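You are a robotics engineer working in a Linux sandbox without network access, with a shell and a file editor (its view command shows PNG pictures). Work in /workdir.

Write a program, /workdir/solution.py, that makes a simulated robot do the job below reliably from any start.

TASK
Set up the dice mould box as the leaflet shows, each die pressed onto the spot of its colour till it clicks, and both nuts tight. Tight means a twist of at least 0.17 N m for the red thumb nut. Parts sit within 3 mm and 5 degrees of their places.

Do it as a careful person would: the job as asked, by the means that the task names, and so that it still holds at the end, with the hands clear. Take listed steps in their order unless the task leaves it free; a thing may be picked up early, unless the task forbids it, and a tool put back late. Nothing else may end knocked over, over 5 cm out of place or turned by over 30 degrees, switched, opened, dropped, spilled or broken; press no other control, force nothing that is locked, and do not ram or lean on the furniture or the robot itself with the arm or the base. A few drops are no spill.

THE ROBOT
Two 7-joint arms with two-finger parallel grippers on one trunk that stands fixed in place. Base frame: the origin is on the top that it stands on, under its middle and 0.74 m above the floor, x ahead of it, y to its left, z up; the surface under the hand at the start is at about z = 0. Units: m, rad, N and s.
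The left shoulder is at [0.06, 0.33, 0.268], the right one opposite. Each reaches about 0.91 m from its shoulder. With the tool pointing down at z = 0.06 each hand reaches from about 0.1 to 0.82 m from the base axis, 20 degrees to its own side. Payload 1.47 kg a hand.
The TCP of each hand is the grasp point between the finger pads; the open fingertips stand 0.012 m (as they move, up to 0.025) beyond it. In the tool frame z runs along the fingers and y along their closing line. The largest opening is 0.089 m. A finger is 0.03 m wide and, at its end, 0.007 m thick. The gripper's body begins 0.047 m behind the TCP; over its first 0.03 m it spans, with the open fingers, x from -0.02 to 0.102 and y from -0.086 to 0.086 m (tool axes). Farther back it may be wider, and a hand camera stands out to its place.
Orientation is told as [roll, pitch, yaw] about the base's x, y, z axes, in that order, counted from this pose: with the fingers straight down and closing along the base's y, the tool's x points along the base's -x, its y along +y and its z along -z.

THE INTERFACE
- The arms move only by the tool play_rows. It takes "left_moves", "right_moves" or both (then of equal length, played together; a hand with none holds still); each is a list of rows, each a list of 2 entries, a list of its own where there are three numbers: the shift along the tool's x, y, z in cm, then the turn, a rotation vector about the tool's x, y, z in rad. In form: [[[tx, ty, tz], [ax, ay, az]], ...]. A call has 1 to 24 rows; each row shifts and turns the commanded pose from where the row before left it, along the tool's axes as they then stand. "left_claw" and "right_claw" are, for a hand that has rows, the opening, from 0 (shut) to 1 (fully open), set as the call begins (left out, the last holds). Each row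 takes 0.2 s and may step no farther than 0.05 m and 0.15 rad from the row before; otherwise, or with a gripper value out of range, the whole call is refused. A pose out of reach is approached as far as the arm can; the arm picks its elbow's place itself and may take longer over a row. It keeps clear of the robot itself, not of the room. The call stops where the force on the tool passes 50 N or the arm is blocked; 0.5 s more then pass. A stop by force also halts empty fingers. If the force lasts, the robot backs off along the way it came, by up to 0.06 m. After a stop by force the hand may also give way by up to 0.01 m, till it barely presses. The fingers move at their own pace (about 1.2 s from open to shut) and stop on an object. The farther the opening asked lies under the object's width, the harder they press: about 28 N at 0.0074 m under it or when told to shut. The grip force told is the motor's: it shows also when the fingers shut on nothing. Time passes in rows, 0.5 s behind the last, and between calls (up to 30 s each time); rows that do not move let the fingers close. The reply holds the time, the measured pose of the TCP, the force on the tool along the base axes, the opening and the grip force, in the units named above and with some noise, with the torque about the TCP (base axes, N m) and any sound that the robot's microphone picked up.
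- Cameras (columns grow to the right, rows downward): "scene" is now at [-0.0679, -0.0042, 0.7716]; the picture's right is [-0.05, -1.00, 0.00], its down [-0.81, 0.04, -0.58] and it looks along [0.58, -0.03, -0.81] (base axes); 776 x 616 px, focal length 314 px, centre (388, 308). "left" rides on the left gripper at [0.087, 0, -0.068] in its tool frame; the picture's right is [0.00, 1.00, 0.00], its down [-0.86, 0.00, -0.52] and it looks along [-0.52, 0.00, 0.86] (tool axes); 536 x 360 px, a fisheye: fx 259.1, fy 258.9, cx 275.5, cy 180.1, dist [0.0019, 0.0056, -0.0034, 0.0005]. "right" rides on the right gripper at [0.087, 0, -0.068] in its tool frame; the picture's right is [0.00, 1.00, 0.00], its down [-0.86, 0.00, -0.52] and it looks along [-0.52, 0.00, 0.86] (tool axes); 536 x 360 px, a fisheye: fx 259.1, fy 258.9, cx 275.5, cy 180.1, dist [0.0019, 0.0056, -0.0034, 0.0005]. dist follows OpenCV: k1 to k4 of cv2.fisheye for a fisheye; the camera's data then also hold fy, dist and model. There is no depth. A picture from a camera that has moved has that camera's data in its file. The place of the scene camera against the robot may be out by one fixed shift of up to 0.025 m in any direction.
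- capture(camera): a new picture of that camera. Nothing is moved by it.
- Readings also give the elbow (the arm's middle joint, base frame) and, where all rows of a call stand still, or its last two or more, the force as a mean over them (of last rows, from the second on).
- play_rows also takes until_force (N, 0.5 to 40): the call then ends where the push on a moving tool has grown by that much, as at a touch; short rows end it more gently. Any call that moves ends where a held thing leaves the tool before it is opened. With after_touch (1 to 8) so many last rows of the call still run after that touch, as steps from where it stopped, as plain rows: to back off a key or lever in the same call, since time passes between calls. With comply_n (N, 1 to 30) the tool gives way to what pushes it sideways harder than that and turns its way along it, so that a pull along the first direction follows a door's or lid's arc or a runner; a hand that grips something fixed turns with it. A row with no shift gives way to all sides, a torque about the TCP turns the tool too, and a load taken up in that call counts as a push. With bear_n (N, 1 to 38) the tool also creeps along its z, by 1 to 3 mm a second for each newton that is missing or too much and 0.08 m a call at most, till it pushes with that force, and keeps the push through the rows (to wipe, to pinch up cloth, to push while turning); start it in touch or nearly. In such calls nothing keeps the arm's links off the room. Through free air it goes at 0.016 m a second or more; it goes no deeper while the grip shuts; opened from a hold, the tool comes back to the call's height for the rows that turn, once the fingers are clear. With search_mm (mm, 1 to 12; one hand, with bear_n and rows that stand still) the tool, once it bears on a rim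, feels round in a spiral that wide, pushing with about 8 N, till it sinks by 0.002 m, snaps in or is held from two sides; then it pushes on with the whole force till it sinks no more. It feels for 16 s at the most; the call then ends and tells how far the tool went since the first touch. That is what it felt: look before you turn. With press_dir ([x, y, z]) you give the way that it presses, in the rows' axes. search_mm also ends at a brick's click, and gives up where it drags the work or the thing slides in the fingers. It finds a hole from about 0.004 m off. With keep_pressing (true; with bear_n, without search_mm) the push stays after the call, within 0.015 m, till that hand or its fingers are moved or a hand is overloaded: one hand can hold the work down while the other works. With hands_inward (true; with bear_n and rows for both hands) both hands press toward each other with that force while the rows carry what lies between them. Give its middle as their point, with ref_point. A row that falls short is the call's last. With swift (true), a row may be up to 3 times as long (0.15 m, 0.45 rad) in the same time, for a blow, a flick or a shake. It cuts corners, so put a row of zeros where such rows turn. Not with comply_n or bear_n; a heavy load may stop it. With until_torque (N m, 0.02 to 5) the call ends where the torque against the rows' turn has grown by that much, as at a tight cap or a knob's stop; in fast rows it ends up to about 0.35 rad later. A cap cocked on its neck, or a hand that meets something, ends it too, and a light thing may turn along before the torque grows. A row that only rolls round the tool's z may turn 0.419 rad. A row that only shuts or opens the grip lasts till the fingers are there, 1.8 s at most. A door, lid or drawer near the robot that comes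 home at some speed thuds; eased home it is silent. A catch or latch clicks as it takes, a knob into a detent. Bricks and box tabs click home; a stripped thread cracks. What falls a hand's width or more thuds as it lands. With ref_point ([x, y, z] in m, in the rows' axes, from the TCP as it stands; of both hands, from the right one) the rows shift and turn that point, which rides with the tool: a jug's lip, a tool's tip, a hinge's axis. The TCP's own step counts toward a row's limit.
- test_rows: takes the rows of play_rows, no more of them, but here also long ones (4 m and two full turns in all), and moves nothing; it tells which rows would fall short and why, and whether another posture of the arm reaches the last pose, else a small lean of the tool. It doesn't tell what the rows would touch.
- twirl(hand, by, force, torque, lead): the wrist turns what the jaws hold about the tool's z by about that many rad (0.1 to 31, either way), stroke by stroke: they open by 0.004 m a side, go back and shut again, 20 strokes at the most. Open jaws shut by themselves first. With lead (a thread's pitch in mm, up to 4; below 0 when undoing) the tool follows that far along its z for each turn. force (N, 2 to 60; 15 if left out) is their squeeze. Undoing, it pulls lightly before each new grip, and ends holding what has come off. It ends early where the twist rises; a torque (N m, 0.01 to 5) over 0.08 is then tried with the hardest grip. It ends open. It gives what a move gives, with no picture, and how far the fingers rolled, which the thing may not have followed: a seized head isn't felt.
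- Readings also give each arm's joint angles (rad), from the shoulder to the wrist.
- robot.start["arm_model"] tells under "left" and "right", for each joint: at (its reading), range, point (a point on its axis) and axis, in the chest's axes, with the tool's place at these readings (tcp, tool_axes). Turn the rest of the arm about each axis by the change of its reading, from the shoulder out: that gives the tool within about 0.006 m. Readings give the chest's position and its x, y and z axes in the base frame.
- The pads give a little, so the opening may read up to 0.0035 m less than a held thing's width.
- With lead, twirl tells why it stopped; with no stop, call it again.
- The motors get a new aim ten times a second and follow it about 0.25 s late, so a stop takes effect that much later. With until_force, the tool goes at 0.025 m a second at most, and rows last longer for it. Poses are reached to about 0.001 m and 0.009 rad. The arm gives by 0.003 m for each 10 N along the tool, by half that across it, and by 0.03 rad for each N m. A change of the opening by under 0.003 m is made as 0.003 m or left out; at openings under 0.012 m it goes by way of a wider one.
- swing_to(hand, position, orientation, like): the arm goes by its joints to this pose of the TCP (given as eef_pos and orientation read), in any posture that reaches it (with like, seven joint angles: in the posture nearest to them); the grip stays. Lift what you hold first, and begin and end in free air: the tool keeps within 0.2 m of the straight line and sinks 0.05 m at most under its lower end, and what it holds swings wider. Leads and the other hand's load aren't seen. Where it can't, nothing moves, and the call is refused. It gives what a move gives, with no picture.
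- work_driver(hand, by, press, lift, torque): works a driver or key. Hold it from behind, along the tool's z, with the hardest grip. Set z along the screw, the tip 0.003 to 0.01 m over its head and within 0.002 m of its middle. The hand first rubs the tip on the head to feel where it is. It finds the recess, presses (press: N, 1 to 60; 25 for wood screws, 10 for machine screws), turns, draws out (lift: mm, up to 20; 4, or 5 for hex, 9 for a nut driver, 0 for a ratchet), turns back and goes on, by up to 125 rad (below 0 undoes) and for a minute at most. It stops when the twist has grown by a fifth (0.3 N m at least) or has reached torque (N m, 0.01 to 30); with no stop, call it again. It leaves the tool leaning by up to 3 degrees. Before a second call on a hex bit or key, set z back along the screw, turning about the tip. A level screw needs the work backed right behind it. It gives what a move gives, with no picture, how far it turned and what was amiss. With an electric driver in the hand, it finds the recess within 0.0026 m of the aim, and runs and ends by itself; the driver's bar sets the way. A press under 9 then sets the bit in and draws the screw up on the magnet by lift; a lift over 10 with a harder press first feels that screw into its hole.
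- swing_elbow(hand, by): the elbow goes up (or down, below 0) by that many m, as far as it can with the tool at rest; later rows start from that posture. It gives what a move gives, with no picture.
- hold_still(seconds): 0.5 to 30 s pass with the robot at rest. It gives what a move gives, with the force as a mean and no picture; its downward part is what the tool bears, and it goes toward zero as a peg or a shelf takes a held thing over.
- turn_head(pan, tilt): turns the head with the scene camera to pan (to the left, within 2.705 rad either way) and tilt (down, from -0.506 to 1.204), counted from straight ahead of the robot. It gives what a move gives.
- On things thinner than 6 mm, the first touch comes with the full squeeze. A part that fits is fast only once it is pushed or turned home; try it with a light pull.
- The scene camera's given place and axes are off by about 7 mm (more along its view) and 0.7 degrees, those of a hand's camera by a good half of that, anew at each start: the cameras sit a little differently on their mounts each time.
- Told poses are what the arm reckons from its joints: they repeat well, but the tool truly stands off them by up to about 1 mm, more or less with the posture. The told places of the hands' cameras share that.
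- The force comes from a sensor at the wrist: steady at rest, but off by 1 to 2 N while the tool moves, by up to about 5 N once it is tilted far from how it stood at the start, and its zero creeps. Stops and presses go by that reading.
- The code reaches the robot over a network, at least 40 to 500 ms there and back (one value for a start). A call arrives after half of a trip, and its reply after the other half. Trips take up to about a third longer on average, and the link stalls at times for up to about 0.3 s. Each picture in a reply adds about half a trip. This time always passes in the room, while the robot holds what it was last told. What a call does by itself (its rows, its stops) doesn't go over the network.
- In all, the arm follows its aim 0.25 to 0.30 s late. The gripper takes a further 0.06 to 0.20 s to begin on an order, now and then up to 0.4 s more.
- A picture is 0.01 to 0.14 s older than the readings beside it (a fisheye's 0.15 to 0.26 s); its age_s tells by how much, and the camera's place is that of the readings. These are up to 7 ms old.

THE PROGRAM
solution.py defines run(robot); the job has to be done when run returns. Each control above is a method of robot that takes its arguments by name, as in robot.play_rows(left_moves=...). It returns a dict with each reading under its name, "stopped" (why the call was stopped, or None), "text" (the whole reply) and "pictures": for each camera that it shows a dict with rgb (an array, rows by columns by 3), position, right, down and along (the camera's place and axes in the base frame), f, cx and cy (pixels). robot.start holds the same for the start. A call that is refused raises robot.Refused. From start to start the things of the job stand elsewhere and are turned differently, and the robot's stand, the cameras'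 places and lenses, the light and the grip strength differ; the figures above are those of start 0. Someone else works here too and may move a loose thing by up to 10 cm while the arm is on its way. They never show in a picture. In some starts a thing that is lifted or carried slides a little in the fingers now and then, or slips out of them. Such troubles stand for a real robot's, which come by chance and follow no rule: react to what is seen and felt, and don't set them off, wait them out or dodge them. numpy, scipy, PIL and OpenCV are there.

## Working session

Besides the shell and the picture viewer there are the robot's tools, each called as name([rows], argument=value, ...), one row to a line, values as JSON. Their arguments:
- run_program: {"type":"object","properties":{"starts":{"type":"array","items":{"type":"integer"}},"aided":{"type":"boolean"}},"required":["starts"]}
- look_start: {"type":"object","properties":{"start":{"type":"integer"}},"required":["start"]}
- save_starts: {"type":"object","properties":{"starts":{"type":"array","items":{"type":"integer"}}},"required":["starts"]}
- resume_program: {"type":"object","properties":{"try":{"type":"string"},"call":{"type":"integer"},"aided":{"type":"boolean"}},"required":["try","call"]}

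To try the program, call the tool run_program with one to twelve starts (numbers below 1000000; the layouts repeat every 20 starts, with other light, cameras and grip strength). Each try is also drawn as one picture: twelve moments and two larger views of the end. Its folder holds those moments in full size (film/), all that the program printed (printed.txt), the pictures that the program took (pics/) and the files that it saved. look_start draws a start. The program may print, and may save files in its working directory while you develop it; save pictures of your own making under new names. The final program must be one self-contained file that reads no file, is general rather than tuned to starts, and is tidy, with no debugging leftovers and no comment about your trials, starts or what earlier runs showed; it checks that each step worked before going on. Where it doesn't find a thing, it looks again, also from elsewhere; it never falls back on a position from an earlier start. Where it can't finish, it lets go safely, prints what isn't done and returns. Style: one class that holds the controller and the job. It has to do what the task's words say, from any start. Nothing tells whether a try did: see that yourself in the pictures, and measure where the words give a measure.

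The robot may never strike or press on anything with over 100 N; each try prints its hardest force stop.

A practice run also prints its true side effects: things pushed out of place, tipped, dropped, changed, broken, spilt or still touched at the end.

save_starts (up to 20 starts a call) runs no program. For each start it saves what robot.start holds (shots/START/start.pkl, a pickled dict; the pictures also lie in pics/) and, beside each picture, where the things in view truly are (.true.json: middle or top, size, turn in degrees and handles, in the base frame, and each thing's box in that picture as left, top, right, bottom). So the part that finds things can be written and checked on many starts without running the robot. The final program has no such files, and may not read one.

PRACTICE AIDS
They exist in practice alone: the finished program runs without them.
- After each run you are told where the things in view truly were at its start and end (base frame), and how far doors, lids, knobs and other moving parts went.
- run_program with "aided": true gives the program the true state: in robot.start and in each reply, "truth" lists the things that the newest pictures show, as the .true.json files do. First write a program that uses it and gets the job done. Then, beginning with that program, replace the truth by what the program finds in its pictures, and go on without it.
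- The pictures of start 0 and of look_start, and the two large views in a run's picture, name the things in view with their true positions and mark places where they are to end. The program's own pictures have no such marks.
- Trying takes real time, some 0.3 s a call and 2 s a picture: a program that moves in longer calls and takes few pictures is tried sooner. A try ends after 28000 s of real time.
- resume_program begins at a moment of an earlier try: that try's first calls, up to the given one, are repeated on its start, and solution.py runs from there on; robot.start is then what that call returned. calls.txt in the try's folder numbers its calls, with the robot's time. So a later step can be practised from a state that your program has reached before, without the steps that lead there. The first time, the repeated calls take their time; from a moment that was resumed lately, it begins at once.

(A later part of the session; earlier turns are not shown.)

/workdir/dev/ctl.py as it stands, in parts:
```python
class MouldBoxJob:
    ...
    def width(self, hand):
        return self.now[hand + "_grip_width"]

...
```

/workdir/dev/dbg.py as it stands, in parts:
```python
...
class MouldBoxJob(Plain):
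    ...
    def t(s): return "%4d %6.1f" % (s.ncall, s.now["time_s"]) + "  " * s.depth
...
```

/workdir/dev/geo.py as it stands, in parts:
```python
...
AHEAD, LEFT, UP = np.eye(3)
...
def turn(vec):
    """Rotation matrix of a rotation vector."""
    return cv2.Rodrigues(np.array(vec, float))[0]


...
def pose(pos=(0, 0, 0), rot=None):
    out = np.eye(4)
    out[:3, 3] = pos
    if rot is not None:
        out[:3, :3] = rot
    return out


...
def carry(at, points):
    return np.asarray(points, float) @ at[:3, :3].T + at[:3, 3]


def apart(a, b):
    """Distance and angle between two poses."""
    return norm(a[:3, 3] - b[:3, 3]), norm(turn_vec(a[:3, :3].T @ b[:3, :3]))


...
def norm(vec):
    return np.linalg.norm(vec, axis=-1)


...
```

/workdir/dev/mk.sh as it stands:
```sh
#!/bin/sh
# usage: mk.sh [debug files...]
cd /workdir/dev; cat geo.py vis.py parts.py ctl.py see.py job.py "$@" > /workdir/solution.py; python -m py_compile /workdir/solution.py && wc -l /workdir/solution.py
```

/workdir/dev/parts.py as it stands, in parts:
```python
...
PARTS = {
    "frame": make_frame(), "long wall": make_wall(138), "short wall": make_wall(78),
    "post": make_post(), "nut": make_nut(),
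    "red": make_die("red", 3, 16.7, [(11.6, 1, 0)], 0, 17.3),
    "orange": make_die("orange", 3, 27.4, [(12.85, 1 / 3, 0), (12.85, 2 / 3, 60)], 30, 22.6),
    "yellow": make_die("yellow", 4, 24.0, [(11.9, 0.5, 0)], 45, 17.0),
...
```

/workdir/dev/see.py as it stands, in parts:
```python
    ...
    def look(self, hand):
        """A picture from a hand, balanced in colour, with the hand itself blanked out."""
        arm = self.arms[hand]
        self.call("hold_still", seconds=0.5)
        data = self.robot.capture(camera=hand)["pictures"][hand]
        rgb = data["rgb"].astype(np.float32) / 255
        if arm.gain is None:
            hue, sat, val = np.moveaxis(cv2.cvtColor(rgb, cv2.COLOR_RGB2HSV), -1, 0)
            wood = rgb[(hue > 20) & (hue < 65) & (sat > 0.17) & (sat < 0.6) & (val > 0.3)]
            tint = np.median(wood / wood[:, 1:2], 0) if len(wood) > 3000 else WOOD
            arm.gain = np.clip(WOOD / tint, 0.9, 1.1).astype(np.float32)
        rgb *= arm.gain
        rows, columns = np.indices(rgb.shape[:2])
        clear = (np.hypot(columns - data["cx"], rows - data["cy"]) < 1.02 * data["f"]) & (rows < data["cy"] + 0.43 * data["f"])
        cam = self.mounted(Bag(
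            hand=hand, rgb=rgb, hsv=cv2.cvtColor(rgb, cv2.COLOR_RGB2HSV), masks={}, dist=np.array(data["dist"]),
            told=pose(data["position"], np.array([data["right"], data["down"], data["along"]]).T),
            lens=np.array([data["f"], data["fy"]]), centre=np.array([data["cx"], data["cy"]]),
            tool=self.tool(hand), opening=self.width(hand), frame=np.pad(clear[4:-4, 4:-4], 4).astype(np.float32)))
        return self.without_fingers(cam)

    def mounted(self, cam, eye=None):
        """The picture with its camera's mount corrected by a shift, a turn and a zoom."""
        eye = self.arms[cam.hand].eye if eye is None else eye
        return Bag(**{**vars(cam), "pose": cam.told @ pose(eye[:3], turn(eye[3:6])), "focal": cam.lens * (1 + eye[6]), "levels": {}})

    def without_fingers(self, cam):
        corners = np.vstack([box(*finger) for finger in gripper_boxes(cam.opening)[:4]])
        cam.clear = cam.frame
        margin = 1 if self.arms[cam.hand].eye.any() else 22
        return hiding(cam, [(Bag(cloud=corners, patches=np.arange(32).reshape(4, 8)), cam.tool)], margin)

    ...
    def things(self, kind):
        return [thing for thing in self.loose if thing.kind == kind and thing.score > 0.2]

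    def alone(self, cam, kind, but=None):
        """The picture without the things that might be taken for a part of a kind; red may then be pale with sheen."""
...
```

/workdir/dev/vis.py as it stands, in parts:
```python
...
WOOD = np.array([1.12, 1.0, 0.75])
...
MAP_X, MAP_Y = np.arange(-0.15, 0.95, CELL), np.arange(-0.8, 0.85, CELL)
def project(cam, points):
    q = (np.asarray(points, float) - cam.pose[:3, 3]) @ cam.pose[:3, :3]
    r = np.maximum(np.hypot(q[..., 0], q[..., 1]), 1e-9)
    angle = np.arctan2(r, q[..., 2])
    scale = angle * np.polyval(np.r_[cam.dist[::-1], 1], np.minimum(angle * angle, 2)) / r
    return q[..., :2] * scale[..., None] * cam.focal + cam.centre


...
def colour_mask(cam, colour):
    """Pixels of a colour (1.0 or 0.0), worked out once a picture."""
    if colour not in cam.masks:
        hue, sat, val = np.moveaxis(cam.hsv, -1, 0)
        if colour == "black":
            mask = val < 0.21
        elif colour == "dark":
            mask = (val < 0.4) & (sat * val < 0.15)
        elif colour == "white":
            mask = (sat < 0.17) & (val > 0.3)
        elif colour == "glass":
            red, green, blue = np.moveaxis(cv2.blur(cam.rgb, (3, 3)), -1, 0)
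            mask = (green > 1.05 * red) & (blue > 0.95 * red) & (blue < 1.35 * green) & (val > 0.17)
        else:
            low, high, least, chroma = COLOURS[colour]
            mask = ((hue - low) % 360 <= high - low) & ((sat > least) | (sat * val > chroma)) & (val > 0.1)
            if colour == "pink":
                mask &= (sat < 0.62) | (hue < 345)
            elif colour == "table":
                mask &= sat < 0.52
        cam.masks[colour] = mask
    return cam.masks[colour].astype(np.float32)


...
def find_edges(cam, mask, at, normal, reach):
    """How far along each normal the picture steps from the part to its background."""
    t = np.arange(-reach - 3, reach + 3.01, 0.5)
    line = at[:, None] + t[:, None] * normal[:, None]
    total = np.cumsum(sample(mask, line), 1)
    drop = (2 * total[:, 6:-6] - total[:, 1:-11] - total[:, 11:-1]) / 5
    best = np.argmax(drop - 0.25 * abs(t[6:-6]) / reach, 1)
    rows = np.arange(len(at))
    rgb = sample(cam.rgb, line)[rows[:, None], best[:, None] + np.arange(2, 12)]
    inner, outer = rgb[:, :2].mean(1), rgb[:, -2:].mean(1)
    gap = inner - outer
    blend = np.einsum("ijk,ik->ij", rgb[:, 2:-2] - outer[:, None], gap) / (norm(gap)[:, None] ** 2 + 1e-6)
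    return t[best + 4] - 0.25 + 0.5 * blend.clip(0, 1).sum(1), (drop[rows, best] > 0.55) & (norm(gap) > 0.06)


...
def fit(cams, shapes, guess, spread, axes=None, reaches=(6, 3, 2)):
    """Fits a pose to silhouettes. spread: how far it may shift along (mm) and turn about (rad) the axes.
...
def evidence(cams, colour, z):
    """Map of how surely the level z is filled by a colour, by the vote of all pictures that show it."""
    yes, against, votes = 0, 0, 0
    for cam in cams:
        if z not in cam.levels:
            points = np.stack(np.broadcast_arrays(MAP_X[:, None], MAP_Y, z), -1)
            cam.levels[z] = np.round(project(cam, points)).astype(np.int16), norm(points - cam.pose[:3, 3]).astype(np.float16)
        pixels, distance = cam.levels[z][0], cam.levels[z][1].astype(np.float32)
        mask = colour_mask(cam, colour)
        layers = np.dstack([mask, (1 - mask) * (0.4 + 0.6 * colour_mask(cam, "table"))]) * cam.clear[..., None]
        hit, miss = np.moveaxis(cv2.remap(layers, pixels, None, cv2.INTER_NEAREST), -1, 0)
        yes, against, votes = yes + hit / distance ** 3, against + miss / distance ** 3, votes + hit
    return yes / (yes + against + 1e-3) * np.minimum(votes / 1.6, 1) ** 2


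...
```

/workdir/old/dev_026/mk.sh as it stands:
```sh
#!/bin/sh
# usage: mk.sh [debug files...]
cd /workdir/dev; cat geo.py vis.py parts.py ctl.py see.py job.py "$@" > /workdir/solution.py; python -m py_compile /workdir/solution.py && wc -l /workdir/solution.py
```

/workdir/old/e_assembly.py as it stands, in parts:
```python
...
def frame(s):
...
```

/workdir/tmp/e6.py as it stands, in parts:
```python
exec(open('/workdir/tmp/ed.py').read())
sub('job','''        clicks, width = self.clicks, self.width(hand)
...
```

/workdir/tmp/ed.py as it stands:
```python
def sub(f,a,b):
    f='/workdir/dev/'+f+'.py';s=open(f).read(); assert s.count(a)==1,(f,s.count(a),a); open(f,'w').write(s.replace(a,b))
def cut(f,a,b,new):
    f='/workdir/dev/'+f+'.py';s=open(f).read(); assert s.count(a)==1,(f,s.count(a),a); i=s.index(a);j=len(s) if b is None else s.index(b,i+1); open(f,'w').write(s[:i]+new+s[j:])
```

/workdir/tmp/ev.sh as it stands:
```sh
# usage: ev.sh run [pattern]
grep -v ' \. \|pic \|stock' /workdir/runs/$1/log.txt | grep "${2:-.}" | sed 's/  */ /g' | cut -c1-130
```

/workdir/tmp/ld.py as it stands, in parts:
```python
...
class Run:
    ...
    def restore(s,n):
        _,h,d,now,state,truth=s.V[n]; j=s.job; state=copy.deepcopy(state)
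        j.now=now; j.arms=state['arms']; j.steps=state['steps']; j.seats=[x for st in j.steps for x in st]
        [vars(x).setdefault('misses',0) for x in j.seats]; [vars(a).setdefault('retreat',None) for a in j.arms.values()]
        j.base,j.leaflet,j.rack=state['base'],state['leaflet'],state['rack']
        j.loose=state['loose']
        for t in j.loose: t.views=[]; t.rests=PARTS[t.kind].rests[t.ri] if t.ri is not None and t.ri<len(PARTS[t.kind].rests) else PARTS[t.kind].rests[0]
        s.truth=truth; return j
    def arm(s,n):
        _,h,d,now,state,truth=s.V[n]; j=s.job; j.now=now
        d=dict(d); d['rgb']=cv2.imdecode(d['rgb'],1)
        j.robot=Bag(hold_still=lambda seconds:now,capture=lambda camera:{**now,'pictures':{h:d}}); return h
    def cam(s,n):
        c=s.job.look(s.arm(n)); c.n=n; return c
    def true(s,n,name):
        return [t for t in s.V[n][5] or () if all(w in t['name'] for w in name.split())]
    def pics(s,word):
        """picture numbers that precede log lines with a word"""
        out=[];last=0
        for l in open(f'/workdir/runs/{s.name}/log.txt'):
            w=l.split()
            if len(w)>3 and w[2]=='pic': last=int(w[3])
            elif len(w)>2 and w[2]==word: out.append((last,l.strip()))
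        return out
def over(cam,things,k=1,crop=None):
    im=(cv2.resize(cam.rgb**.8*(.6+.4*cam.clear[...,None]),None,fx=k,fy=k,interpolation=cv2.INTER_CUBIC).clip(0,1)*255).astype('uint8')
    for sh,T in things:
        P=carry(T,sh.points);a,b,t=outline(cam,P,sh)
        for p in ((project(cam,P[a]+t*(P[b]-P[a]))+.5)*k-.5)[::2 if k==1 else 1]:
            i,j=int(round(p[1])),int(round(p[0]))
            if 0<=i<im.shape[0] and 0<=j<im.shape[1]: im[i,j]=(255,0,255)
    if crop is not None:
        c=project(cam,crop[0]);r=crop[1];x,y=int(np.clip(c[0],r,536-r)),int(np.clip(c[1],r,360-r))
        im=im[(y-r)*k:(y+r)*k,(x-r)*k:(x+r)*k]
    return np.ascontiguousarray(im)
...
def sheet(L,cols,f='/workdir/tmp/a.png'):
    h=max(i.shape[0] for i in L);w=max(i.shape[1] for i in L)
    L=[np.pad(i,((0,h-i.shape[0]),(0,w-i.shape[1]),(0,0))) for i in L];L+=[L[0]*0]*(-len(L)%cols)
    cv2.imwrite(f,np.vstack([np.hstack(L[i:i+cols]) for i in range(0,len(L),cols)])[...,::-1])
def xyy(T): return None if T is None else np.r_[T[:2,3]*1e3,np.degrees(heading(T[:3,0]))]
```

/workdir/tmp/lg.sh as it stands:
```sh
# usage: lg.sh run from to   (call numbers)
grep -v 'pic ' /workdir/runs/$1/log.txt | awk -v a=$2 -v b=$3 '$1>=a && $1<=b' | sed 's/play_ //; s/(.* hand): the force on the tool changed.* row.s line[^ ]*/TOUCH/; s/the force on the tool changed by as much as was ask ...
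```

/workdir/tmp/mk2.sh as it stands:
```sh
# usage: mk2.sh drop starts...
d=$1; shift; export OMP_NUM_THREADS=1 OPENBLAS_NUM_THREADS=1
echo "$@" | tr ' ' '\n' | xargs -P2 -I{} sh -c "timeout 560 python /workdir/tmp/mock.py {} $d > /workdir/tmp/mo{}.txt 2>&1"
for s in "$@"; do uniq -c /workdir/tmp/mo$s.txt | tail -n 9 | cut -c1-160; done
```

run_program(starts=[20,34,36,24,26,28,29,31,59,42,43,58], aided=true)

```text
start 20: the simulator could not run this start; take another

start 34: the simulator could not run this start; take another

start 36: the simulator could not run this start; take another

start 24: the program ran to its end; ended at 1909 s after 914 calls; force stops 0; side effects: none; picture: runs/028_start24/film.png
truly, at the start (base frame, m): mould base middle [0.443, -0.1, 0.044], turned -166.0 degrees; grooved post middle [0.479, 0.116, 0.029], turned 5.0 degrees; grooved post middle [0.634, -0.004, 0.029], turned -3.0 degrees; grooved post middle [0.443, 0.032, 0.029], turned -2.0 degrees; grooved post middle [0.444, 0.185, 0.029], turned -61.0 degrees; long acrylic wall middle [0.574, 0.162, 0.03], turned 95.0 degrees; long acrylic wall middle [0.63, 0.167, 0.03], turned 95.0 degrees; short acrylic wall middle [0.563, 0.297, 0.03], turned 95.0 degrees; short acrylic wall middle [0.619, 0.301, 0.03], turned 95.0 degrees; clamp frame middle [0.327, -0.337, 0.005], turned -162.0 degrees; red four-sided die middle [0.628, -0.072, 0.006], turned -58.0 degrees; orange six-sided die middle [0.614, -0.124, 0.01], turned 139.0 degrees; yellow eight-sided die middle [0.517, -0.297, 0.009], turned 134.0 degrees; green ten-sided die middle [0.669, -0.228, 0.01], turned -85.0 degrees; pink percentile die middle [0.577, -0.533, 0.01], turned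 132.0 degrees; blue twelve-sided die middle [0.589, -0.228, 0.01], turned -145.0 degrees
truly, at the end (base frame, m): mould base middle [0.443, -0.101, 0.044], turned -166.0 degrees; grooved post middle [0.504, -0.039, 0.035], turned -76.0 degrees; grooved post middle [0.526, -0.126, 0.035], turned 104.0 degrees; grooved post middle [0.381, -0.163, 0.035], turned 14.0 degrees; grooved post middle [0.359, -0.076, 0.036], turned -166.0 degrees; long acrylic wall middle [0.454, -0.144, 0.039], turned 14.0 degrees; long acrylic wall middle [0.432, -0.058, 0.039], turned 14.0 degrees; short acrylic wall middle [0.515, -0.083, 0.039], turned 104.0 degrees; clamp frame middle [0.443, -0.101, 0.069], turned -166.0 degrees; red four-sided die middle [0.495, -0.106, 0.03], turned -98.0 degrees; orange six-sided die middle [0.463, -0.114, 0.035], turned 146.0 degrees; yellow eight-sided die middle [0.432, -0.122, 0.033], turned -49.0 degrees; pink percentile die middle [0.471, -0.077, 0.033], turned -113.0 degrees; blue twelve-sided die middle [0.439, -0.085, 0.033], turned 168.0 degrees; purple twenty-sided die middle [0.406, -0.094, 0.034], turned 95.0 degrees; red thumb nut middle [0.342, -0.127, 0.081], turned 83.0 degrees
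Setback: the fingers did not get the nut part
Done.
t=1909 calls=914 pics=100 cpu=147 mem=514

start 26: the simulator could not run this start; take another

start 28: the simulator could not run this start; take another

start 29: the program ran to its end; ended at 1856 s after 898 calls; force stops 0; side effects: none; picture: runs/028_start29/film.png
truly, at the start (base frame, m): mould base middle [0.575, -0.031, 0.044], turned 87.0 degrees; grooved post middle [0.431, 0.034, 0.029], turned -149.0 degrees; grooved post middle [0.604, 0.142, 0.029], turned -176.0 degrees; grooved post middle [0.269, 0.277, 0.029], turned 18.0 degrees; grooved post middle [0.475, -0.009, 0.029], turned 101.0 degrees; long acrylic wall middle [0.471, 0.243, 0.03], turned 84.0 degrees; long acrylic wall middle [0.527, 0.237, 0.03], turned 84.0 degrees; short acrylic wall middle [0.485, 0.377, 0.03], turned 84.0 degrees; short acrylic wall middle [0.54, 0.371, 0.03], turned 84.0 degrees; clamp frame middle [0.471, -0.394, 0.005], turned 177.0 degrees; red four-sided die middle [0.535, -0.533, 0.006], turned -120.0 degrees; orange six-sided die middle [0.479, -0.203, 0.01], turned 132.0 degrees; yellow eight-sided die middle [0.549, -0.208, 0.009], turned 24.0 degrees; green ten-sided die middle [0.424, -0.51, 0.01], turned -17.0 degrees; pink percentile die middle [0.397, -0.116, 0.01], turned -64.0 degrees; blue twelve-sided die middle [0.332, -0.001, 0.01], turned -151.0 degrees
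truly, at the end (base frame, m): mould base middle [0.573, -0.03, 0.044], turned 86.0 degrees; grooved post middle [0.533, 0.047, 0.036], turned -94.0 degrees; grooved post middle [0.524, -0.102, 0.035], turned 176.0 degrees; grooved post middle [0.613, -0.108, 0.035], turned -3.0 degrees; grooved post middle [0.623, 0.042, 0.035], turned 86.0 degrees; long acrylic wall middle [0.529, -0.028, 0.039], turned -94.0 degrees; long acrylic wall middle [0.618, -0.033, 0.039], turned 86.0 degrees; short acrylic wall middle [0.568, -0.105, 0.039], turned -4.0 degrees; short acrylic wall middle [0.579, 0.044, 0.039], turned 176.0 degrees; clamp frame middle [0.574, -0.03, 0.069], turned -94.0 degrees; red four-sided die middle [0.554, -0.077, 0.03], turned -142.0 degrees; orange six-sided die middle [0.554, -0.045, 0.035], turned 54.0 degrees; yellow eight-sided die middle [0.556, -0.013, 0.033], turned 113.0 degrees; green ten-sided die middle [0.558, 0.019, 0.033], turned -147.0 degrees; pink percentile die middle [0.587, -0.065, 0.033], turned 167.0 degrees; blue twelve-sided die middle [0.589, -0.031, 0.033], turned 86.0 degrees
Setback: stopped in row 15 (right hand): the held thing left the tool; the commanded pose is now the measured one
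Done.
t=1856 calls=898 pics=96 cpu=157 mem=537

start 31: the program ran to its end; ended at 1892 s after 1007 calls; force stops 0; side effects: none; picture: runs/028_start31/film.png
truly, at the start (base frame, m): mould base middle [0.552, -0.134, 0.044], turned -35.0 degrees; grooved post middle [0.353, 0.013, 0.029], turned 111.0 degrees; grooved post middle [0.361, 0.072, 0.029], turned 137.0 degrees; grooved post middle [0.542, 0.367, 0.029], turned 22.0 degrees; grooved post middle [0.572, 0.262, 0.029], turned 5.0 degrees; long acrylic wall middle [0.452, 0.15, 0.03], turned 90.0 degrees; long acrylic wall middle [0.508, 0.15, 0.03], turned 90.0 degrees; short acrylic wall middle [0.452, 0.285, 0.03], turned 90.0 degrees; short acrylic wall middle [0.508, 0.285, 0.03], turned 90.0 degrees; clamp frame middle [0.43, -0.39, 0.005], turned 90.0 degrees; red four-sided die middle [0.366, -0.15, 0.006], turned -11.0 degrees; orange six-sided die middle [0.62, -0.49, 0.01], turned -73.0 degrees; yellow eight-sided die middle [0.609, -0.33, 0.009], turned -127.0 degrees; green ten-sided die middle [0.459, -0.557, 0.01], turned -41.0 degrees; pink percentile die middle [0.248, -0.319, 0.01], turned -79.0 degrees; blue twelve-sided die middle [0.328, -0.231, 0.01], turned 129.0 degrees
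truly, at the end (base frame, m): mould base middle [0.551, -0.134, 0.044], turned -35.0 degrees; grooved post middle [0.587, -0.214, 0.036], turned 145.0 degrees; grooved post middle [0.639, -0.14, 0.036], turned -125.0 degrees; grooved post middle [0.516, -0.055, 0.036], turned -125.0 degrees; grooved post middle [0.464, -0.128, 0.036], turned 55.0 degrees; long acrylic wall middle [0.578, -0.098, 0.039], turned 145.0 degrees; long acrylic wall middle [0.526, -0.171, 0.039], turned 145.0 degrees; short acrylic wall middle [0.449, 0.285, 0.03], turned 90.0 degrees; short acrylic wall middle [0.507, 0.285, 0.03], turned 90.0 degrees; clamp frame middle [0.43, -0.39, 0.005], turned 90.0 degrees; red four-sided die middle [0.523, -0.093, 0.03], turned 156.0 degrees; orange six-sided die middle [0.549, -0.11, 0.035], turned 158.0 degrees; yellow eight-sided die middle [0.575, -0.129, 0.033], turned -99.0 degrees; green ten-sided die middle [0.601, -0.147, 0.033], turned -80.0 degrees; pink percentile die middle [0.514, -0.128, 0.033], turned -164.0 degrees; blue twelve-sided die middle [0.542, -0.147, 0.033], turned -151.0 degrees
Setback: stopped in row 6 (left hand): the held thing left the tool; the commanded pose is now the measured one
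Setback: stopped in row 8 (right hand): the held thing left the tool; the commanded pose is now the measured one
Setback: stopped in row 6 (left hand): the held thing left the tool; the commanded pose is now the measured one
Setback: stopped in row 3 (left hand): the held thing left the tool; the commanded pose is now the measured one
Setback: stopped in row 15 (right hand): the held thing left the tool; the commanded pose is now the measured one
Setback: stopped in row 7 (right hand): the held thing left the tool; the commanded pose is now the measured one
Setback: the short wall part is not where it was
Not done: the short wall part, the short wall part, the frame part, the nut part, the nut part, tightening the nuts.
t=1892 calls=1007 pics=129 cpu=174 mem=513

start 59: the program ran to its end; ended at 1795 s after 897 calls; force stops 0; side effects: none; picture: runs/028_start59/film.png
truly, at the start (base frame, m): mould base middle [0.531, -0.145, 0.044], turned -178.0 degrees; grooved post middle [0.612, 0.114, 0.029], turned -118.0 degrees; grooved post middle [0.477, 0.424, 0.029], turned 149.0 degrees; grooved post middle [0.622, 0.169, 0.029], turned -90.0 degrees; grooved post middle [0.61, 0.268, 0.029], turned 25.0 degrees; long acrylic wall middle [0.376, 0.154, 0.03], turned 68.0 degrees; long acrylic wall middle [0.428, 0.133, 0.03], turned 68.0 degrees; short acrylic wall middle [0.427, 0.279, 0.03], turned 68.0 degrees; short acrylic wall middle [0.479, 0.258, 0.03], turned 68.0 degrees; clamp frame middle [0.291, -0.336, 0.005], turned -17.0 degrees; red four-sided die middle [0.436, 0.006, 0.006], turned -143.0 degrees; orange six-sided die middle [0.541, -0.255, 0.01], turned 67.0 degrees; yellow eight-sided die middle [0.423, -0.045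, 0.009], turned -62.0 degrees; green ten-sided die middle [0.554, -0.392, 0.01], turned 41.0 degrees; pink percentile die middle [0.554, 0.055, 0.01], turned -116.0 degrees; blue twelve-sided die middle [0.623, -0.374, 0.01], turned 61.0 degrees
truly, at the end (base frame, m): mould base middle [0.528, -0.154, 0.044], turned -179.0 degrees; grooved post middle [0.454, -0.2, 0.035], turned -179.0 degrees; grooved post middle [0.452, -0.11, 0.035], turned 1.0 degrees; grooved post middle [0.602, -0.108, 0.035], turned -89.0 degrees; grooved post middle [0.604, -0.197, 0.035], turned 91.0 degrees; long acrylic wall middle [0.529, -0.198, 0.039], turned 1.0 degrees; long acrylic wall middle [0.528, -0.109, 0.039], turned 1.0 degrees; short acrylic wall middle [0.604, -0.152, 0.039], turned 91.0 degrees; clamp frame middle [0.528, -0.153, 0.069], turned 1.0 degrees; red four-sided die middle [0.577, -0.172, 0.03], turned -171.0 degrees; orange six-sided die middle [0.544, -0.172, 0.035], turned -151.0 degrees; yellow eight-sided die middle [0.512, -0.172, 0.033], turned 118.0 degrees; pink percentile die middle [0.562, -0.137, 0.033], turned 159.0 degrees; blue twelve-sided die middle [0.528, -0.138, 0.033], turned 127.0 degrees; purple twenty-sided die middle [0.494, -0.138, 0.034], turned 56.0 degrees; red thumb nut middle [0.424, -0.156, 0.081], turned -142.0 degrees
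Done.
t=1794 calls=897 pics=91 cpu=154 mem=518

start 42: the program ran to its end; ended at 2120 s after 929 calls; force stops 0; side effects: none; picture: runs/028_start42/film.png
truly, at the start (base frame, m): mould base middle [0.496, -0.063, 0.044], turned 91.0 degrees; grooved post middle [0.56, -0.264, 0.029], turned -177.0 degrees; grooved post middle [0.601, 0.204, 0.029], turned 7.0 degrees; grooved post middle [0.328, 0.24, 0.029], turned -8.0 degrees; grooved post middle [0.615, -0.003, 0.029], turned 78.0 degrees; long acrylic wall middle [0.445, 0.194, 0.03], turned 89.0 degrees; long acrylic wall middle [0.501, 0.193, 0.03], turned 89.0 degrees; short acrylic wall middle [0.447, 0.329, 0.03], turned 89.0 degrees; short acrylic wall middle [0.503, 0.328, 0.03], turned 89.0 degrees; clamp frame middle [0.415, -0.357, 0.005], turned 88.0 degrees; red four-sided die middle [0.571, -0.438, 0.006], turned 96.0 degrees; orange six-sided die middle [0.619, -0.527, 0.01], turned 57.0 degrees; yellow eight-sided die middle [0.638, -0.12, 0.009], turned -31.0 degrees; green ten-sided die middle [0.628, 0.059, 0.01], turned 57.0 degrees; pink percentile die middle [0.513, -0.255, 0.01], turned -54.0 degrees; blue twelve-sided die middle [0.613, -0.299, 0.01], turned -118.0 degrees
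truly, at the end (base frame, m): mould base middle [0.492, -0.064, 0.044], turned 90.0 degrees; grooved post middle [0.538, -0.139, 0.035], turned -180.0 degrees; grooved post middle [0.448, -0.139, 0.035], turned -90.0 degrees; grooved post middle [0.537, 0.011, 0.035], turned 0.0 degrees; grooved post middle [0.447, 0.011, 0.035], turned 90.0 degrees; long acrylic wall middle [0.448, -0.065, 0.039], turned -90.0 degrees; long acrylic wall middle [0.538, -0.065, 0.039], turned 90.0 degrees; short acrylic wall middle [0.494, -0.14, 0.039], turned 0.0 degrees; short acrylic wall middle [0.493, 0.012, 0.039], turned -180.0 degrees; clamp frame middle [0.493, -0.064, 0.069], turned -90.0 degrees; red four-sided die middle [0.476, -0.113, 0.03], turned -145.0 degrees; orange six-sided die middle [0.474, -0.08, 0.035], turned 43.0 degrees; yellow eight-sided die middle [0.474, -0.048, 0.033], turned 117.0 degrees; green ten-sided die middle [0.474, -0.016, 0.033], turned -155.0 degrees; pink percentile die middle [0.508, -0.098, 0.033], turned -142.0 degrees; blue twelve-sided die middle [0.508, -0.064, 0.033], turned 97.0 degrees
Setback: the fingers did not get the purple part
Done.
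t=2120 calls=929 pics=98 cpu=155 mem=515

start 43: the program did not end by itself; ended at 116 s after 104 calls; force stops 0; side effects: none; picture: runs/028_start43/film.png
truly, at the start (base frame, m): mould base middle [0.486, -0.077, 0.044], turned 85.0 degrees; grooved post middle [0.365, 0.032, 0.029], turned -40.0 degrees; grooved post middle [0.364, -0.053, 0.029], turned 11.0 degrees; grooved post middle [0.606, -0.006, 0.029], turned 159.0 degrees; grooved post middle [0.569, 0.129, 0.029], turned 178.0 degrees; long acrylic wall middle [0.459, 0.151, 0.03], turned 89.0 degrees; long acrylic wall middle [0.515, 0.15, 0.03], turned 89.0 degrees; short acrylic wall middle [0.461, 0.286, 0.03], turned 89.0 degrees; short acrylic wall middle [0.517, 0.285, 0.03], turned 89.0 degrees; clamp frame middle [0.512, -0.508, 0.005], turned 95.0 degrees; red four-sided die middle [0.642, -0.075, 0.006], turned 56.0 degrees; orange six-sided die middle [0.599, -0.185, 0.01], turned -90.0 degrees; yellow eight-sided die middle [0.604, -0.275, 0.009], turned 160.0 degrees; green ten-sided die middle [0.342, -0.145, 0.01], turned 75.0 degrees; pink percentile die middle [0.467, -0.284, 0.01], turned -59.0 degrees; blue twelve-sided die middle [0.31, -0.286, 0.01], turned -113.0 degrees
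truly, at the end (base frame, m): mould base middle [0.486, -0.077, 0.044], turned 85.0 degrees; grooved post middle [0.365, 0.032, 0.029], turned -40.0 degrees; grooved post middle [0.364, -0.053, 0.029], turned 11.0 degrees; grooved post middle [0.606, -0.006, 0.029], turned 159.0 degrees; grooved post middle [0.569, 0.129, 0.029], turned 178.0 degrees; long acrylic wall middle [0.459, 0.151, 0.03], turned 89.0 degrees; long acrylic wall middle [0.515, 0.15, 0.03], turned 89.0 degrees; short acrylic wall middle [0.461, 0.286, 0.03], turned 89.0 degrees; short acrylic wall middle [0.517, 0.285, 0.03], turned 89.0 degrees; clamp frame middle [0.512, -0.508, 0.005], turned 95.0 degrees; red four-sided die middle [0.642, -0.075, 0.006], turned 56.0 degrees; orange six-sided die middle [0.599, -0.185, 0.01], turned -90.0 degrees; yellow eight-sided die middle [0.604, -0.275, 0.009], turned 160.0 degrees; green ten-sided die middle [0.342, -0.145, 0.01], turned 75.0 degrees; pink percentile die middle [0.467, -0.284, 0.01], turned -59.0 degrees; blue twelve-sided die middle [0.31, -0.286, 0.01], turned -113.0 degrees

start 58: the simulator could not run this start; take another
```

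```bash
cd /workdir; dmesg 2>/dev/null | tail -3; for s in 24:nut 42:purple; do r=028_start${s%:*}; n=$(grep "did not get" runs/$r/log.txt | head -1 | awk '{print $1}'); sh tmp/lg.sh $r $((n-10)) $((n)) 150; grep stock runs/$r/log.txt | tr '|' '\n' | grep "${s#*:}"; done; sh tmp/ev.sh 028_start31 "choose\|!! fill\|set_down\|inspect short\|put_in" | tail -32
```

```text
 760 1362.1 choose nut right True 0.5 [386.2 35.5 30.1] open 41
 762 1366.0 . r 7 _claw=0.46 [386.2 36.2 80.1] F [-0.7 0.1 -0.6] w41.2 
 764 1367.4 inspect nut 0.88 [-1.5 0.4 0. ] truth 
 765 1367.4 choose nut right True 0.3 [384.7 35.9 30.2] open 41
 766 1369.8 . r 1 _claw=0.46 [383.6 36.3 71. ] F [-1. -0.4 0. ] w41.2 
 767 1373.3 . r 13 force=5 [383.8 36.4 30.6] F [-0.8 -0.1 -0.3] w41.2 
 768 1375.0 . r 1 _claw=0 [383.8 36.3 30.6] F [-0.8 -0.1 -0.3] w0.0 
 769 1376.9 . r 1 _claw=0.46 [383.8 36.3 30.6] F [-0.7 -0.1 -0.3] w40.9 
 770 1378.6 . r 4 [383.7 35.9 80.3] F [-0.7 0.2 -0.4] w40.9 
 770 1378.6 !! fill the fingers did not get the nut part
 770 1378.6 free_hands
 nut [386  36   7] 0.75 z1.0 
 nut [405 127   7] 0.71 z1.0 
 819 1442.8   stock nut [405 128   7] 0.84 z1.0 
 nut [332  11   7] 0.83 z1.0
 309 602.8 . swing r 0 [ 370.5 -252.7 360.5] F [ 0.2 0.4 -0.4] w29.7 q0.2,-0.5,0.0,2.2,0.0,1.5
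 311 606.8 . r 12 _claw=0.38 [ 666.3 -179.1 76.2] F [ 0.3 0.6 -0.1] w33.6 
 313 608.3 inspect purple 0.71 [-1. 0.3 -0.1] truth 
 314 608.3 choose purple right False 5.7 [ 664.4 -179. 26.1] open 34
 315 611.6 . r 1 _claw=0.38 [ 664.8 -179.9 66.8] F [ 0.3 0.4 -0.3] w33.6 
 316 615.3 . r 13 force=5 [ 664.9 -179.3 26.6] F [ 0.4 0.7 -0.2] w33.6 
 317 617.1 . r 1 _claw=0 [ 664.8 -179.4 26.5] F [ 0.4 0.6 -0.2] w0.0 
 318 619.2 . r 1 _claw=0.38 [ 664.8 -179.4 26.5] F [ 0.4 0.6 -0.2] w33.9 
 319 621.1 . r 4 [ 664.8 -179.2 75.7] F [ 0.2 0.2 -0.7] w33.9 
 319 621.1 !! fill the fingers did not get the purple part
 319 621.1 free_hands
 purple [ 646 -188   10] 0.65 z0.1
 purple [644 -96  10] 0.72 z0.0
 696 1316.2 choose post right True 2.3 [353.1 13.5 63.2] open 36
 702 1328.6 choose post right True 1.5 [353.8 13.6 63.1] open 36
 705 1337.2 put_in right post
 707 1342.3 !! put_in stopped in row 15 (right hand): the held thing left the tool; the commanded pose is now the measured one
 707 1342.3 !! fill stopped in row 15 (right hand): the held thing left the tool; the commanded pose is now the measured one
 757 1414.8 choose post right True 2.6 [361.1 73.4 63.2] open 36
 763 1429.0 choose post right True 2.0 [361.5 72.5 63.2] open 36
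 766 1437.6 put_in right post
 782 1471.3 choose post right True 2.0 [590.1 -65.5 63.3] open 36
 787 1476.5 choose post right True 1.9 [593.3 -65.1 63.1] open 36
 790 1485.7 put_in right post
 808 1520.6 choose post left True 1.9 [542.2 367.3 63.2] open 36
 814 1527.9 choose post left True 1.5 [542.3 366.2 63.1] open 36
 817 1536.4 put_in left post
 834 1569.7 choose post left True 2.0 [572.3 262.6 63.2] open 36
 839 1575.5 choose post left True 1.6 [572.1 262.5 63.1] open 36
 842 1584.4 put_in left post
 858 1616.4 choose long wall left True 2.7 [451.4 150.9 63.8] open 20
 867 1627.7 choose long wall left True 2.2 [451.7 150.5 64. ] open 20
 870 1636.5 put_in left long wall
 890 1678.4 choose long wall left True 3.2 [507.9 151. 64. ] open 20
 899 1690.4 choose long wall left True 2.7 [507.5 150.5 63.5] open 20
 902 1699.2 put_in left long wall
 926 1753.4 choose short wall right True 8.2 [452.2 280.1 63.6] open 20
 936 1771.1 inspect short wall 0.79 [-0.9 -0.4 -1. ] truth [-0.3 -0.5 1.8]
 937 1771.1 choose short wall right True 7.1 [451.2 279.7 62.6] open 20
 940 1779.8 put_in right short wall
 942 1783.3 !! put_in stopped in row 7 (right hand): the held thing left the tool; the commanded pose is now the measured one
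 942 1783.3 !! fill stopped in row 7 (right hand): the held thing left the tool; the commanded pose is now the measured one
 992 1858.3 choose short wall right True 8.2 [446.2 281.4 64.2] open 20
1002 1879.6 inspect short wall 0.25 [-0.9 -3.9 -0.5] truth [3.7 1.6 0.7]
1002 1879.6 !! fill the short wall part is not where it was
```

```bash
cd /workdir; cat > tmp/q8.py <<'E'
exec(open('/workdir/tmp/ld.py').read())
L=[]
for name,call in (('028_start31','1002'),('027_start30','837'),('027_start30','895'),('028_start31','936')):
    r=Run(name)
    n=[p for p,l in r.pics('inspect') if l.split()[0]==call][0]; j=r.restore(n)
    cams=[r.cam(n-1),r.cam(n)]
    th=min(j.things('short wall'),key=lambda t:apart(t.pose,cams[1].tool)[0]); cams=[j.alone(c,'short wall',th) for c in cams]
    part=PARTS['short wall']; look=part.rests[0][0].look
    tr=min([np.array(t['centre']) for t in r.true(n,'short wall')],key=lambda p:norm(p-th.pose[:3,3]))
    best=None
    for lean in (0,.12,-.12,.25,-.25):
        g=pose(tr,th.pose[:3,:3]@turn(AHEAD*lean))@pose(-part.middle)
        f=fit(cams,[look],g,(3,3,1.5,.1,.03,.1),pose(tr,th.pose[:3,:3]),(6,4,3,2))
        print(name,lean,'%.2f'%f.score,(carry(f.pose,part.middle)-tr)*1e3,f.pose[:3,2]*1e3,tr*1e3)
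        if best is None or f.score>best.score: best=f
    for c in cams: L.append(over(c,[(look,best.pose)],2,(tr,80)))
sheet(L,4)
E
OMP_NUM_THREADS=1 timeout 500 python tmp/q8.py
```

```text
028_start31 0 0.49 [-0.2  0.5 -3.1] [-141.6    2.2  989.9] [449. 285.  30.]
028_start31 0.12 0.27 [-0.2  0.2 -0.4] [-111.7    5.8  993.7] [449. 285.  30.]
028_start31 -0.12 0.49 [-0.2  0.5 -3.1] [-141.8    3.1  989.9] [449. 285.  30.]
028_start31 0.25 0.10 [-2.3 -1.   0.1] [159.9   2.2 987.1] [449. 285.  30.]
028_start31 -0.25 0.49 [-0.1  0.4 -3.1] [-145.1    5.1  989.4] [449. 285.  30.]
027_start30 0 0.59 [-0.4  0.2 -1.4] [-126.1  -90.3  987.9] [504. 382.  34.]
027_start30 0.12 0.11 [-1.1  0.9  0.5] [ 17.  -13.2 999.8] [504. 382.  34.]
027_start30 -0.12 0.63 [-0.4  0.2 -1.7] [-129.5 -107.1  985.8] [504. 382.  34.]
027_start30 0.25 0.14 [-1.7  0.9  0.2] [256.8  20.7 966.2] [504. 382.  34.]
027_start30 -0.25 0.63 [-0.4  0.2 -1.7] [-130.5 -106.2  985.7] [504. 382.  34.]
027_start30 0 0.50 [-0.3 -0.7 -1.5] [-131.1  -74.7  988.6] [504. 382.  34.]
027_start30 0.12 0.18 [-1.4  0.1  0.6] [128.9 -23.1 991.4] [504. 382.  34.]
027_start30 -0.12 0.51 [-0.1 -0.3 -1.9] [-137.4  -89.3  986.5] [504. 382.  34.]
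027_start30 0.25 0.19 [0.4 0.9 0.5] [244.3  -5.5 969.7] [504. 382.  34.]
027_start30 -0.25 0.51 [-0.  -0.2 -2. ] [-142.2  -93.6  985.4] [504. 382.  34.]
028_start31 0 0.81 [ 0.3  0.6 -2. ] [  -4.5    7.6 1000. ] [451. 285.  30.]
028_start31 0.12 0.48 [-0.6  0.7 -1. ] [ 42.6  32.6 998.6] [451. 285.  30.]
028_start31 -0.12 0.81 [ 0.3  0.6 -2. ] [  -4.7    7.2 1000. ] [451. 285.  30.]
028_start31 0.25 0.45 [-0.6 -1.   2.4] [ 60.  -26.6 997.8] [451. 285.  30.]
028_start31 -0.25 0.81 [ 0.3  0.6 -2. ] [  -4.9    8.  1000. ] [451. 285.  30.]
```

View /workdir/tmp/a.png

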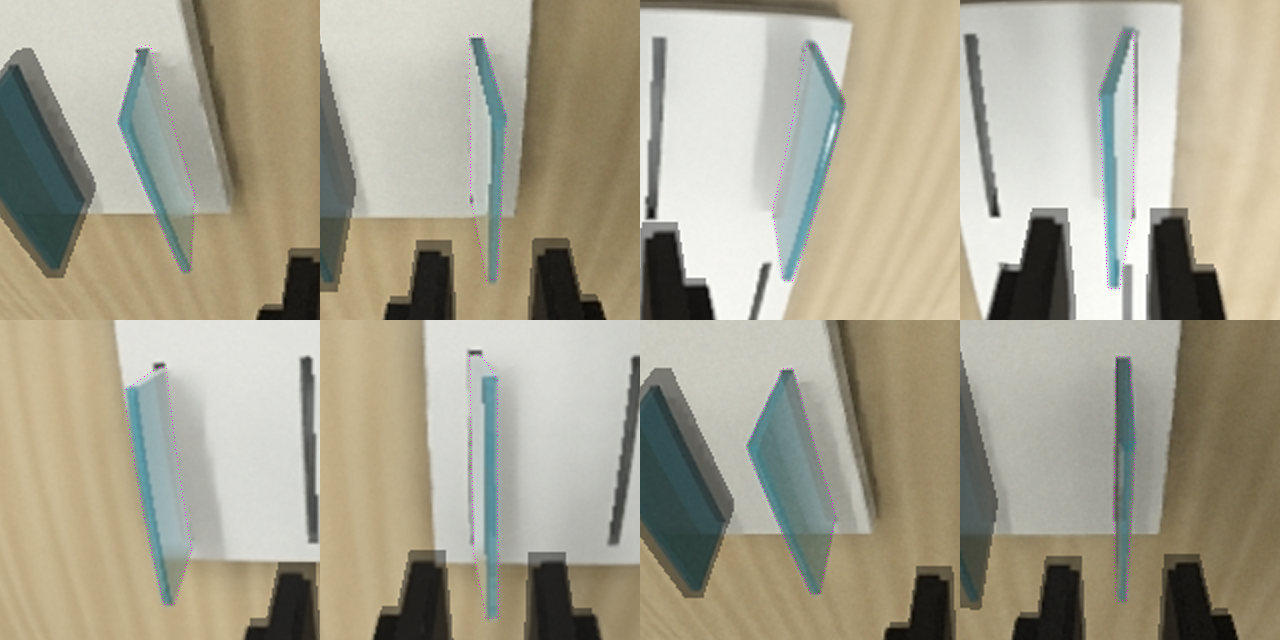

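```bash
cd /workdir; cat > tmp/e8.py <<'E'
exec(open('/workdir/tmp/ed.py').read())
sub('vis','''        hue, sat, val = np.moveaxis(cam.hsv, -1, 0)
''','''        rgb = cam.rgb * cam.gain
        hue, sat, val = np.moveaxis(cv2.cvtColor(rgb, cv2.COLOR_RGB2HSV), -1, 0)
''')
sub('vis','cv2.blur(cam.rgb, (3, 3))','cv2.blur(rgb, (3, 3))')
sub('vis','best[:, None] + np.arange(2, 12)]','best[:, None] + np.arange(2, 12)] * cam.gain')
cut('vis','''            cam.levels[z] = np.round''','''    return yes /''','''            cam.levels[z] = np.round(project(cam, points)).astype(np.int16)
        x, y, height = cam.pose[:3, 3]
        weight = np.add.outer(np.float32((MAP_X - x) ** 2), np.float32((MAP_Y - y) ** 2 + (height - z) ** 2)) ** -1.5
        mask = colour_mask(cam, colour)
        layers = np.dstack([mask, (1 - mask) * (0.4 + 0.6 * colour_mask(cam, "table"))]) * cam.clear[..., None]
        hit, miss = np.moveaxis(cv2.remap(layers, cam.levels[z], None, cv2.INTER_NEAREST), -1, 0)
        yes, against, votes = yes + hit * weight, against + miss * weight, votes + hit
''')
cut('see','''        rgb = data["rgb"].astype''','''    def mounted''','''        if arm.gain is None:
            rgb = data["rgb"].astype(np.float32) / 255
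            hue, sat, val = np.moveaxis(cv2.cvtColor(rgb, cv2.COLOR_RGB2HSV), -1, 0)
            wood = rgb[(hue > 20) & (hue < 65) & (sat > 0.17) & (sat < 0.6) & (val > 0.3)]
            tint = np.median(wood / wood[:, 1:2], 0) if len(wood) > 3000 else WOOD
            arm.gain = np.float32(np.clip(WOOD / tint, 0.9, 1.1) / 255)
        rows, columns = np.indices(data["rgb"].shape[:2])
        clear = (np.hypot(columns - data["cx"], rows - data["cy"]) < 1.02 * data["f"]) & (rows < data["cy"] + 0.43 * data["f"])
        cam = self.mounted(Bag(
            hand=hand, rgb=np.ascontiguousarray(data["rgb"]), gain=arm.gain, masks={}, dist=np.array(data["dist"]),
            told=pose(data["position"], np.array([data["right"], data["down"], data["along"]]).T),
            lens=np.array([data["f"], data["fy"]]), centre=np.array([data["cx"], data["cy"]]),
            tool=self.tool(hand), opening=self.width(hand), frame=np.pad(clear[4:-4, 4:-4], 4)))
        return self.without_fingers(cam)

''')
sub('see','cam.clear = cam.frame\n','cam.clear = cam.frame.astype(np.float32)\n')
E
python tmp/e8.py; sed -i 's/cv2.resize(cam.rgb\*\*.8/cv2.resize((cam.rgb*(cam.gain if cam.rgb.dtype==np.uint8 else 1))**.8/' tmp/ld.py; OMP_NUM_THREADS=1 timeout 500 python tmp/q9.py; grep stock runs/028_start59/log.txt; sh dev/mk.sh dbg.py; sh tmp/mk2.sh 0 0 16
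```

```text
imports 81 peak 78
shapes 98 peak 99
run 112 peak 109
22
cams 154 peak 156
find_leaflet 2.4 254 peak 249
find_base 1.1 285 peak 286
find_table 0.1 290 peak 295
find_rack 0.8 310 peak 312
take_stock 6.2 353 peak 354
{'hand': 0, 'rgb': 578880, 'gain': 12, 'masks': 0, 'dist': 32, 'told': 128, 'lens': 16, 'centre': 16, 'tool': 128, 'opening': 0, 'frame': 192960, 'pose': 128, 'focal': 16, 'levels': 0, 'clear': 771840, 'n': 0} 14 12 [0.0, 0.006, 0.012, 0.018000000000000002, 0.024, 0.03, 0.036000000000000004, 0.042, 0.048, 0.054, 0.06, 0.12, 0.18, 0.24]
[('frame', np.float64(0.66)), ('long wall', np.float64(0.87)), ('long wall', np.float64(0.71)), ('short wall', np.float64(0.8)), ('short wall', np.float64(0.7)), ('nut', np.float64(0.88)), ('nut', np.float64(0.86)), ('red', np.float64(0.41)), ('orange', np.float64(0.56)), ('yellow', np.float64(0.14)), ('green', np.float64(0.66)), ('pink', np.float64(0.16)), ('blue', np.float64(0.68)), ('purple', np.float64(0.73))]
 104  114.8     stock frame [ 291 -336    6] 0.66 z1.0 | long wall [376 155  29] 0.87 z1.0 | long wall [427 133  30] 0.70 z1.0 | short wall [427 279  30] 0.81 z1.0 | short wall [479 258  30] 0.69 z1.0 | post [477 425  28] 0.48 z1.0 | post [612 115  28] 0.45 z1.0 | post [621 169  28] 0.36 z1.0 | post [612 268  28] 0.32 z1.0 | nut [615  60   7] 0.87 z1.0 | nut [638 391   7] 0.86 z1.0 | red [441  20   9] 0.30 z0.0 | orange [ 539 -255   11] 0.33 z0.1 | yellow [423 -45   9] 0.71 z-0.0 | green [ 555 -394   10] 0.59 z0.1 | pink [554  56  10] 0.54 z0.1 | blue [ 624 -375   10] 0.60 z0.1 | purple [ 473 -387   10] 0.68 z0.1
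1890 /workdir/solution.py
      1 == start 0
      1 Done.
      1 t=1459 calls=877 pics=86 cpu=50 mem=388
      1 == start 16
      1 Done.
      1 t=1422 calls=855 pics=85 cpu=48 mem=379
```

```bash
cd /workdir; cat > tmp/q10.py <<'E'
exec(open('/workdir/tmp/ld.py').read())
r=Run('028_start59')
n=r.pics('stock')[0][0]; j=r.restore(n+1); print(xyy(j.leaflet),xyy(j.base),xyy(j.rack),j.arms['left'].gain*100)
for a in j.arms.values():
    if a.gain[0]>.5: a.gain=a.gain/255
cams=[r.cam(k) for k in range(1,n+1)]
for f in ('find_leaflet','find_table','find_rack','take_stock'): getattr(j,f)(cams)
print(xyy(j.leaflet),xyy(j.base),xyy(j.rack))
print([(t.kind,round(float(t.score),2)) for t in j.loose])
E
OMP_NUM_THREADS=1 timeout 500 python tmp/q10.py
```

```text
[297.7  27.1  -4.5] [ 530.4 -145.  -177.9] [419.3 190.5  67.7] [101.4 100.   99.6]
[297.7  27.1  -4.5] [ 530.4 -145.  -177.9] [419.3 190.5  67.7]
[('frame', 0.66), ('long wall', 0.87), ('long wall', 0.7), ('short wall', 0.81), ('short wall', 0.69), ('post', 0.48), ('post', 0.45), ('post', 0.36), ('post', 0.32), ('nut', 0.87), ('nut', 0.86), ('red', 0.3), ('orange', 0.33), ('yellow', 0.72), ('green', 0.59), ('pink', 0.54), ('blue', 0.6), ('purple', 0.68)]
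```

```bash
cd /workdir; python - <<'E'
s=open('/workdir/tmp/ld.py').read()
s=s.replace("        j.base,j.leaflet,j.rack=","        [setattr(a,'gain',a.gain/255) for a in j.arms.values() if a.gain is not None and a.gain[0]>.5]\n        j.base,j.leaflet,j.rack=")
open('/workdir/tmp/ld.py','w').write(s)
E
sh dev/mk.sh dbg.py; free -m; ps aux --sort=-rss | head -5 | cut -c1-150
```

```text
1890 /workdir/solution.py
               total        used        free      shared  buff/cache   available
Mem:            3984         375        3409          13         425        3609
Swap:              0           0           0
USER       PID %CPU %MEM    VSZ   RSS TTY      STAT START   TIME COMMAND
root         1  1.2  0.3  65324 13352 ?        S<Ll 07:23   1:14 /process_api --firecracker-init --addr 0.0.0.0:2024 --max-ws-buffer-size 32768 --bloc
agent    12916  0.0  0.1   7112  4232 ?        R    09:04   0:00 ps aux --sort=-rss
agent    12918  0.0  0.0   7696  3332 ?        S    09:04   0:00 cut -c1-150
```

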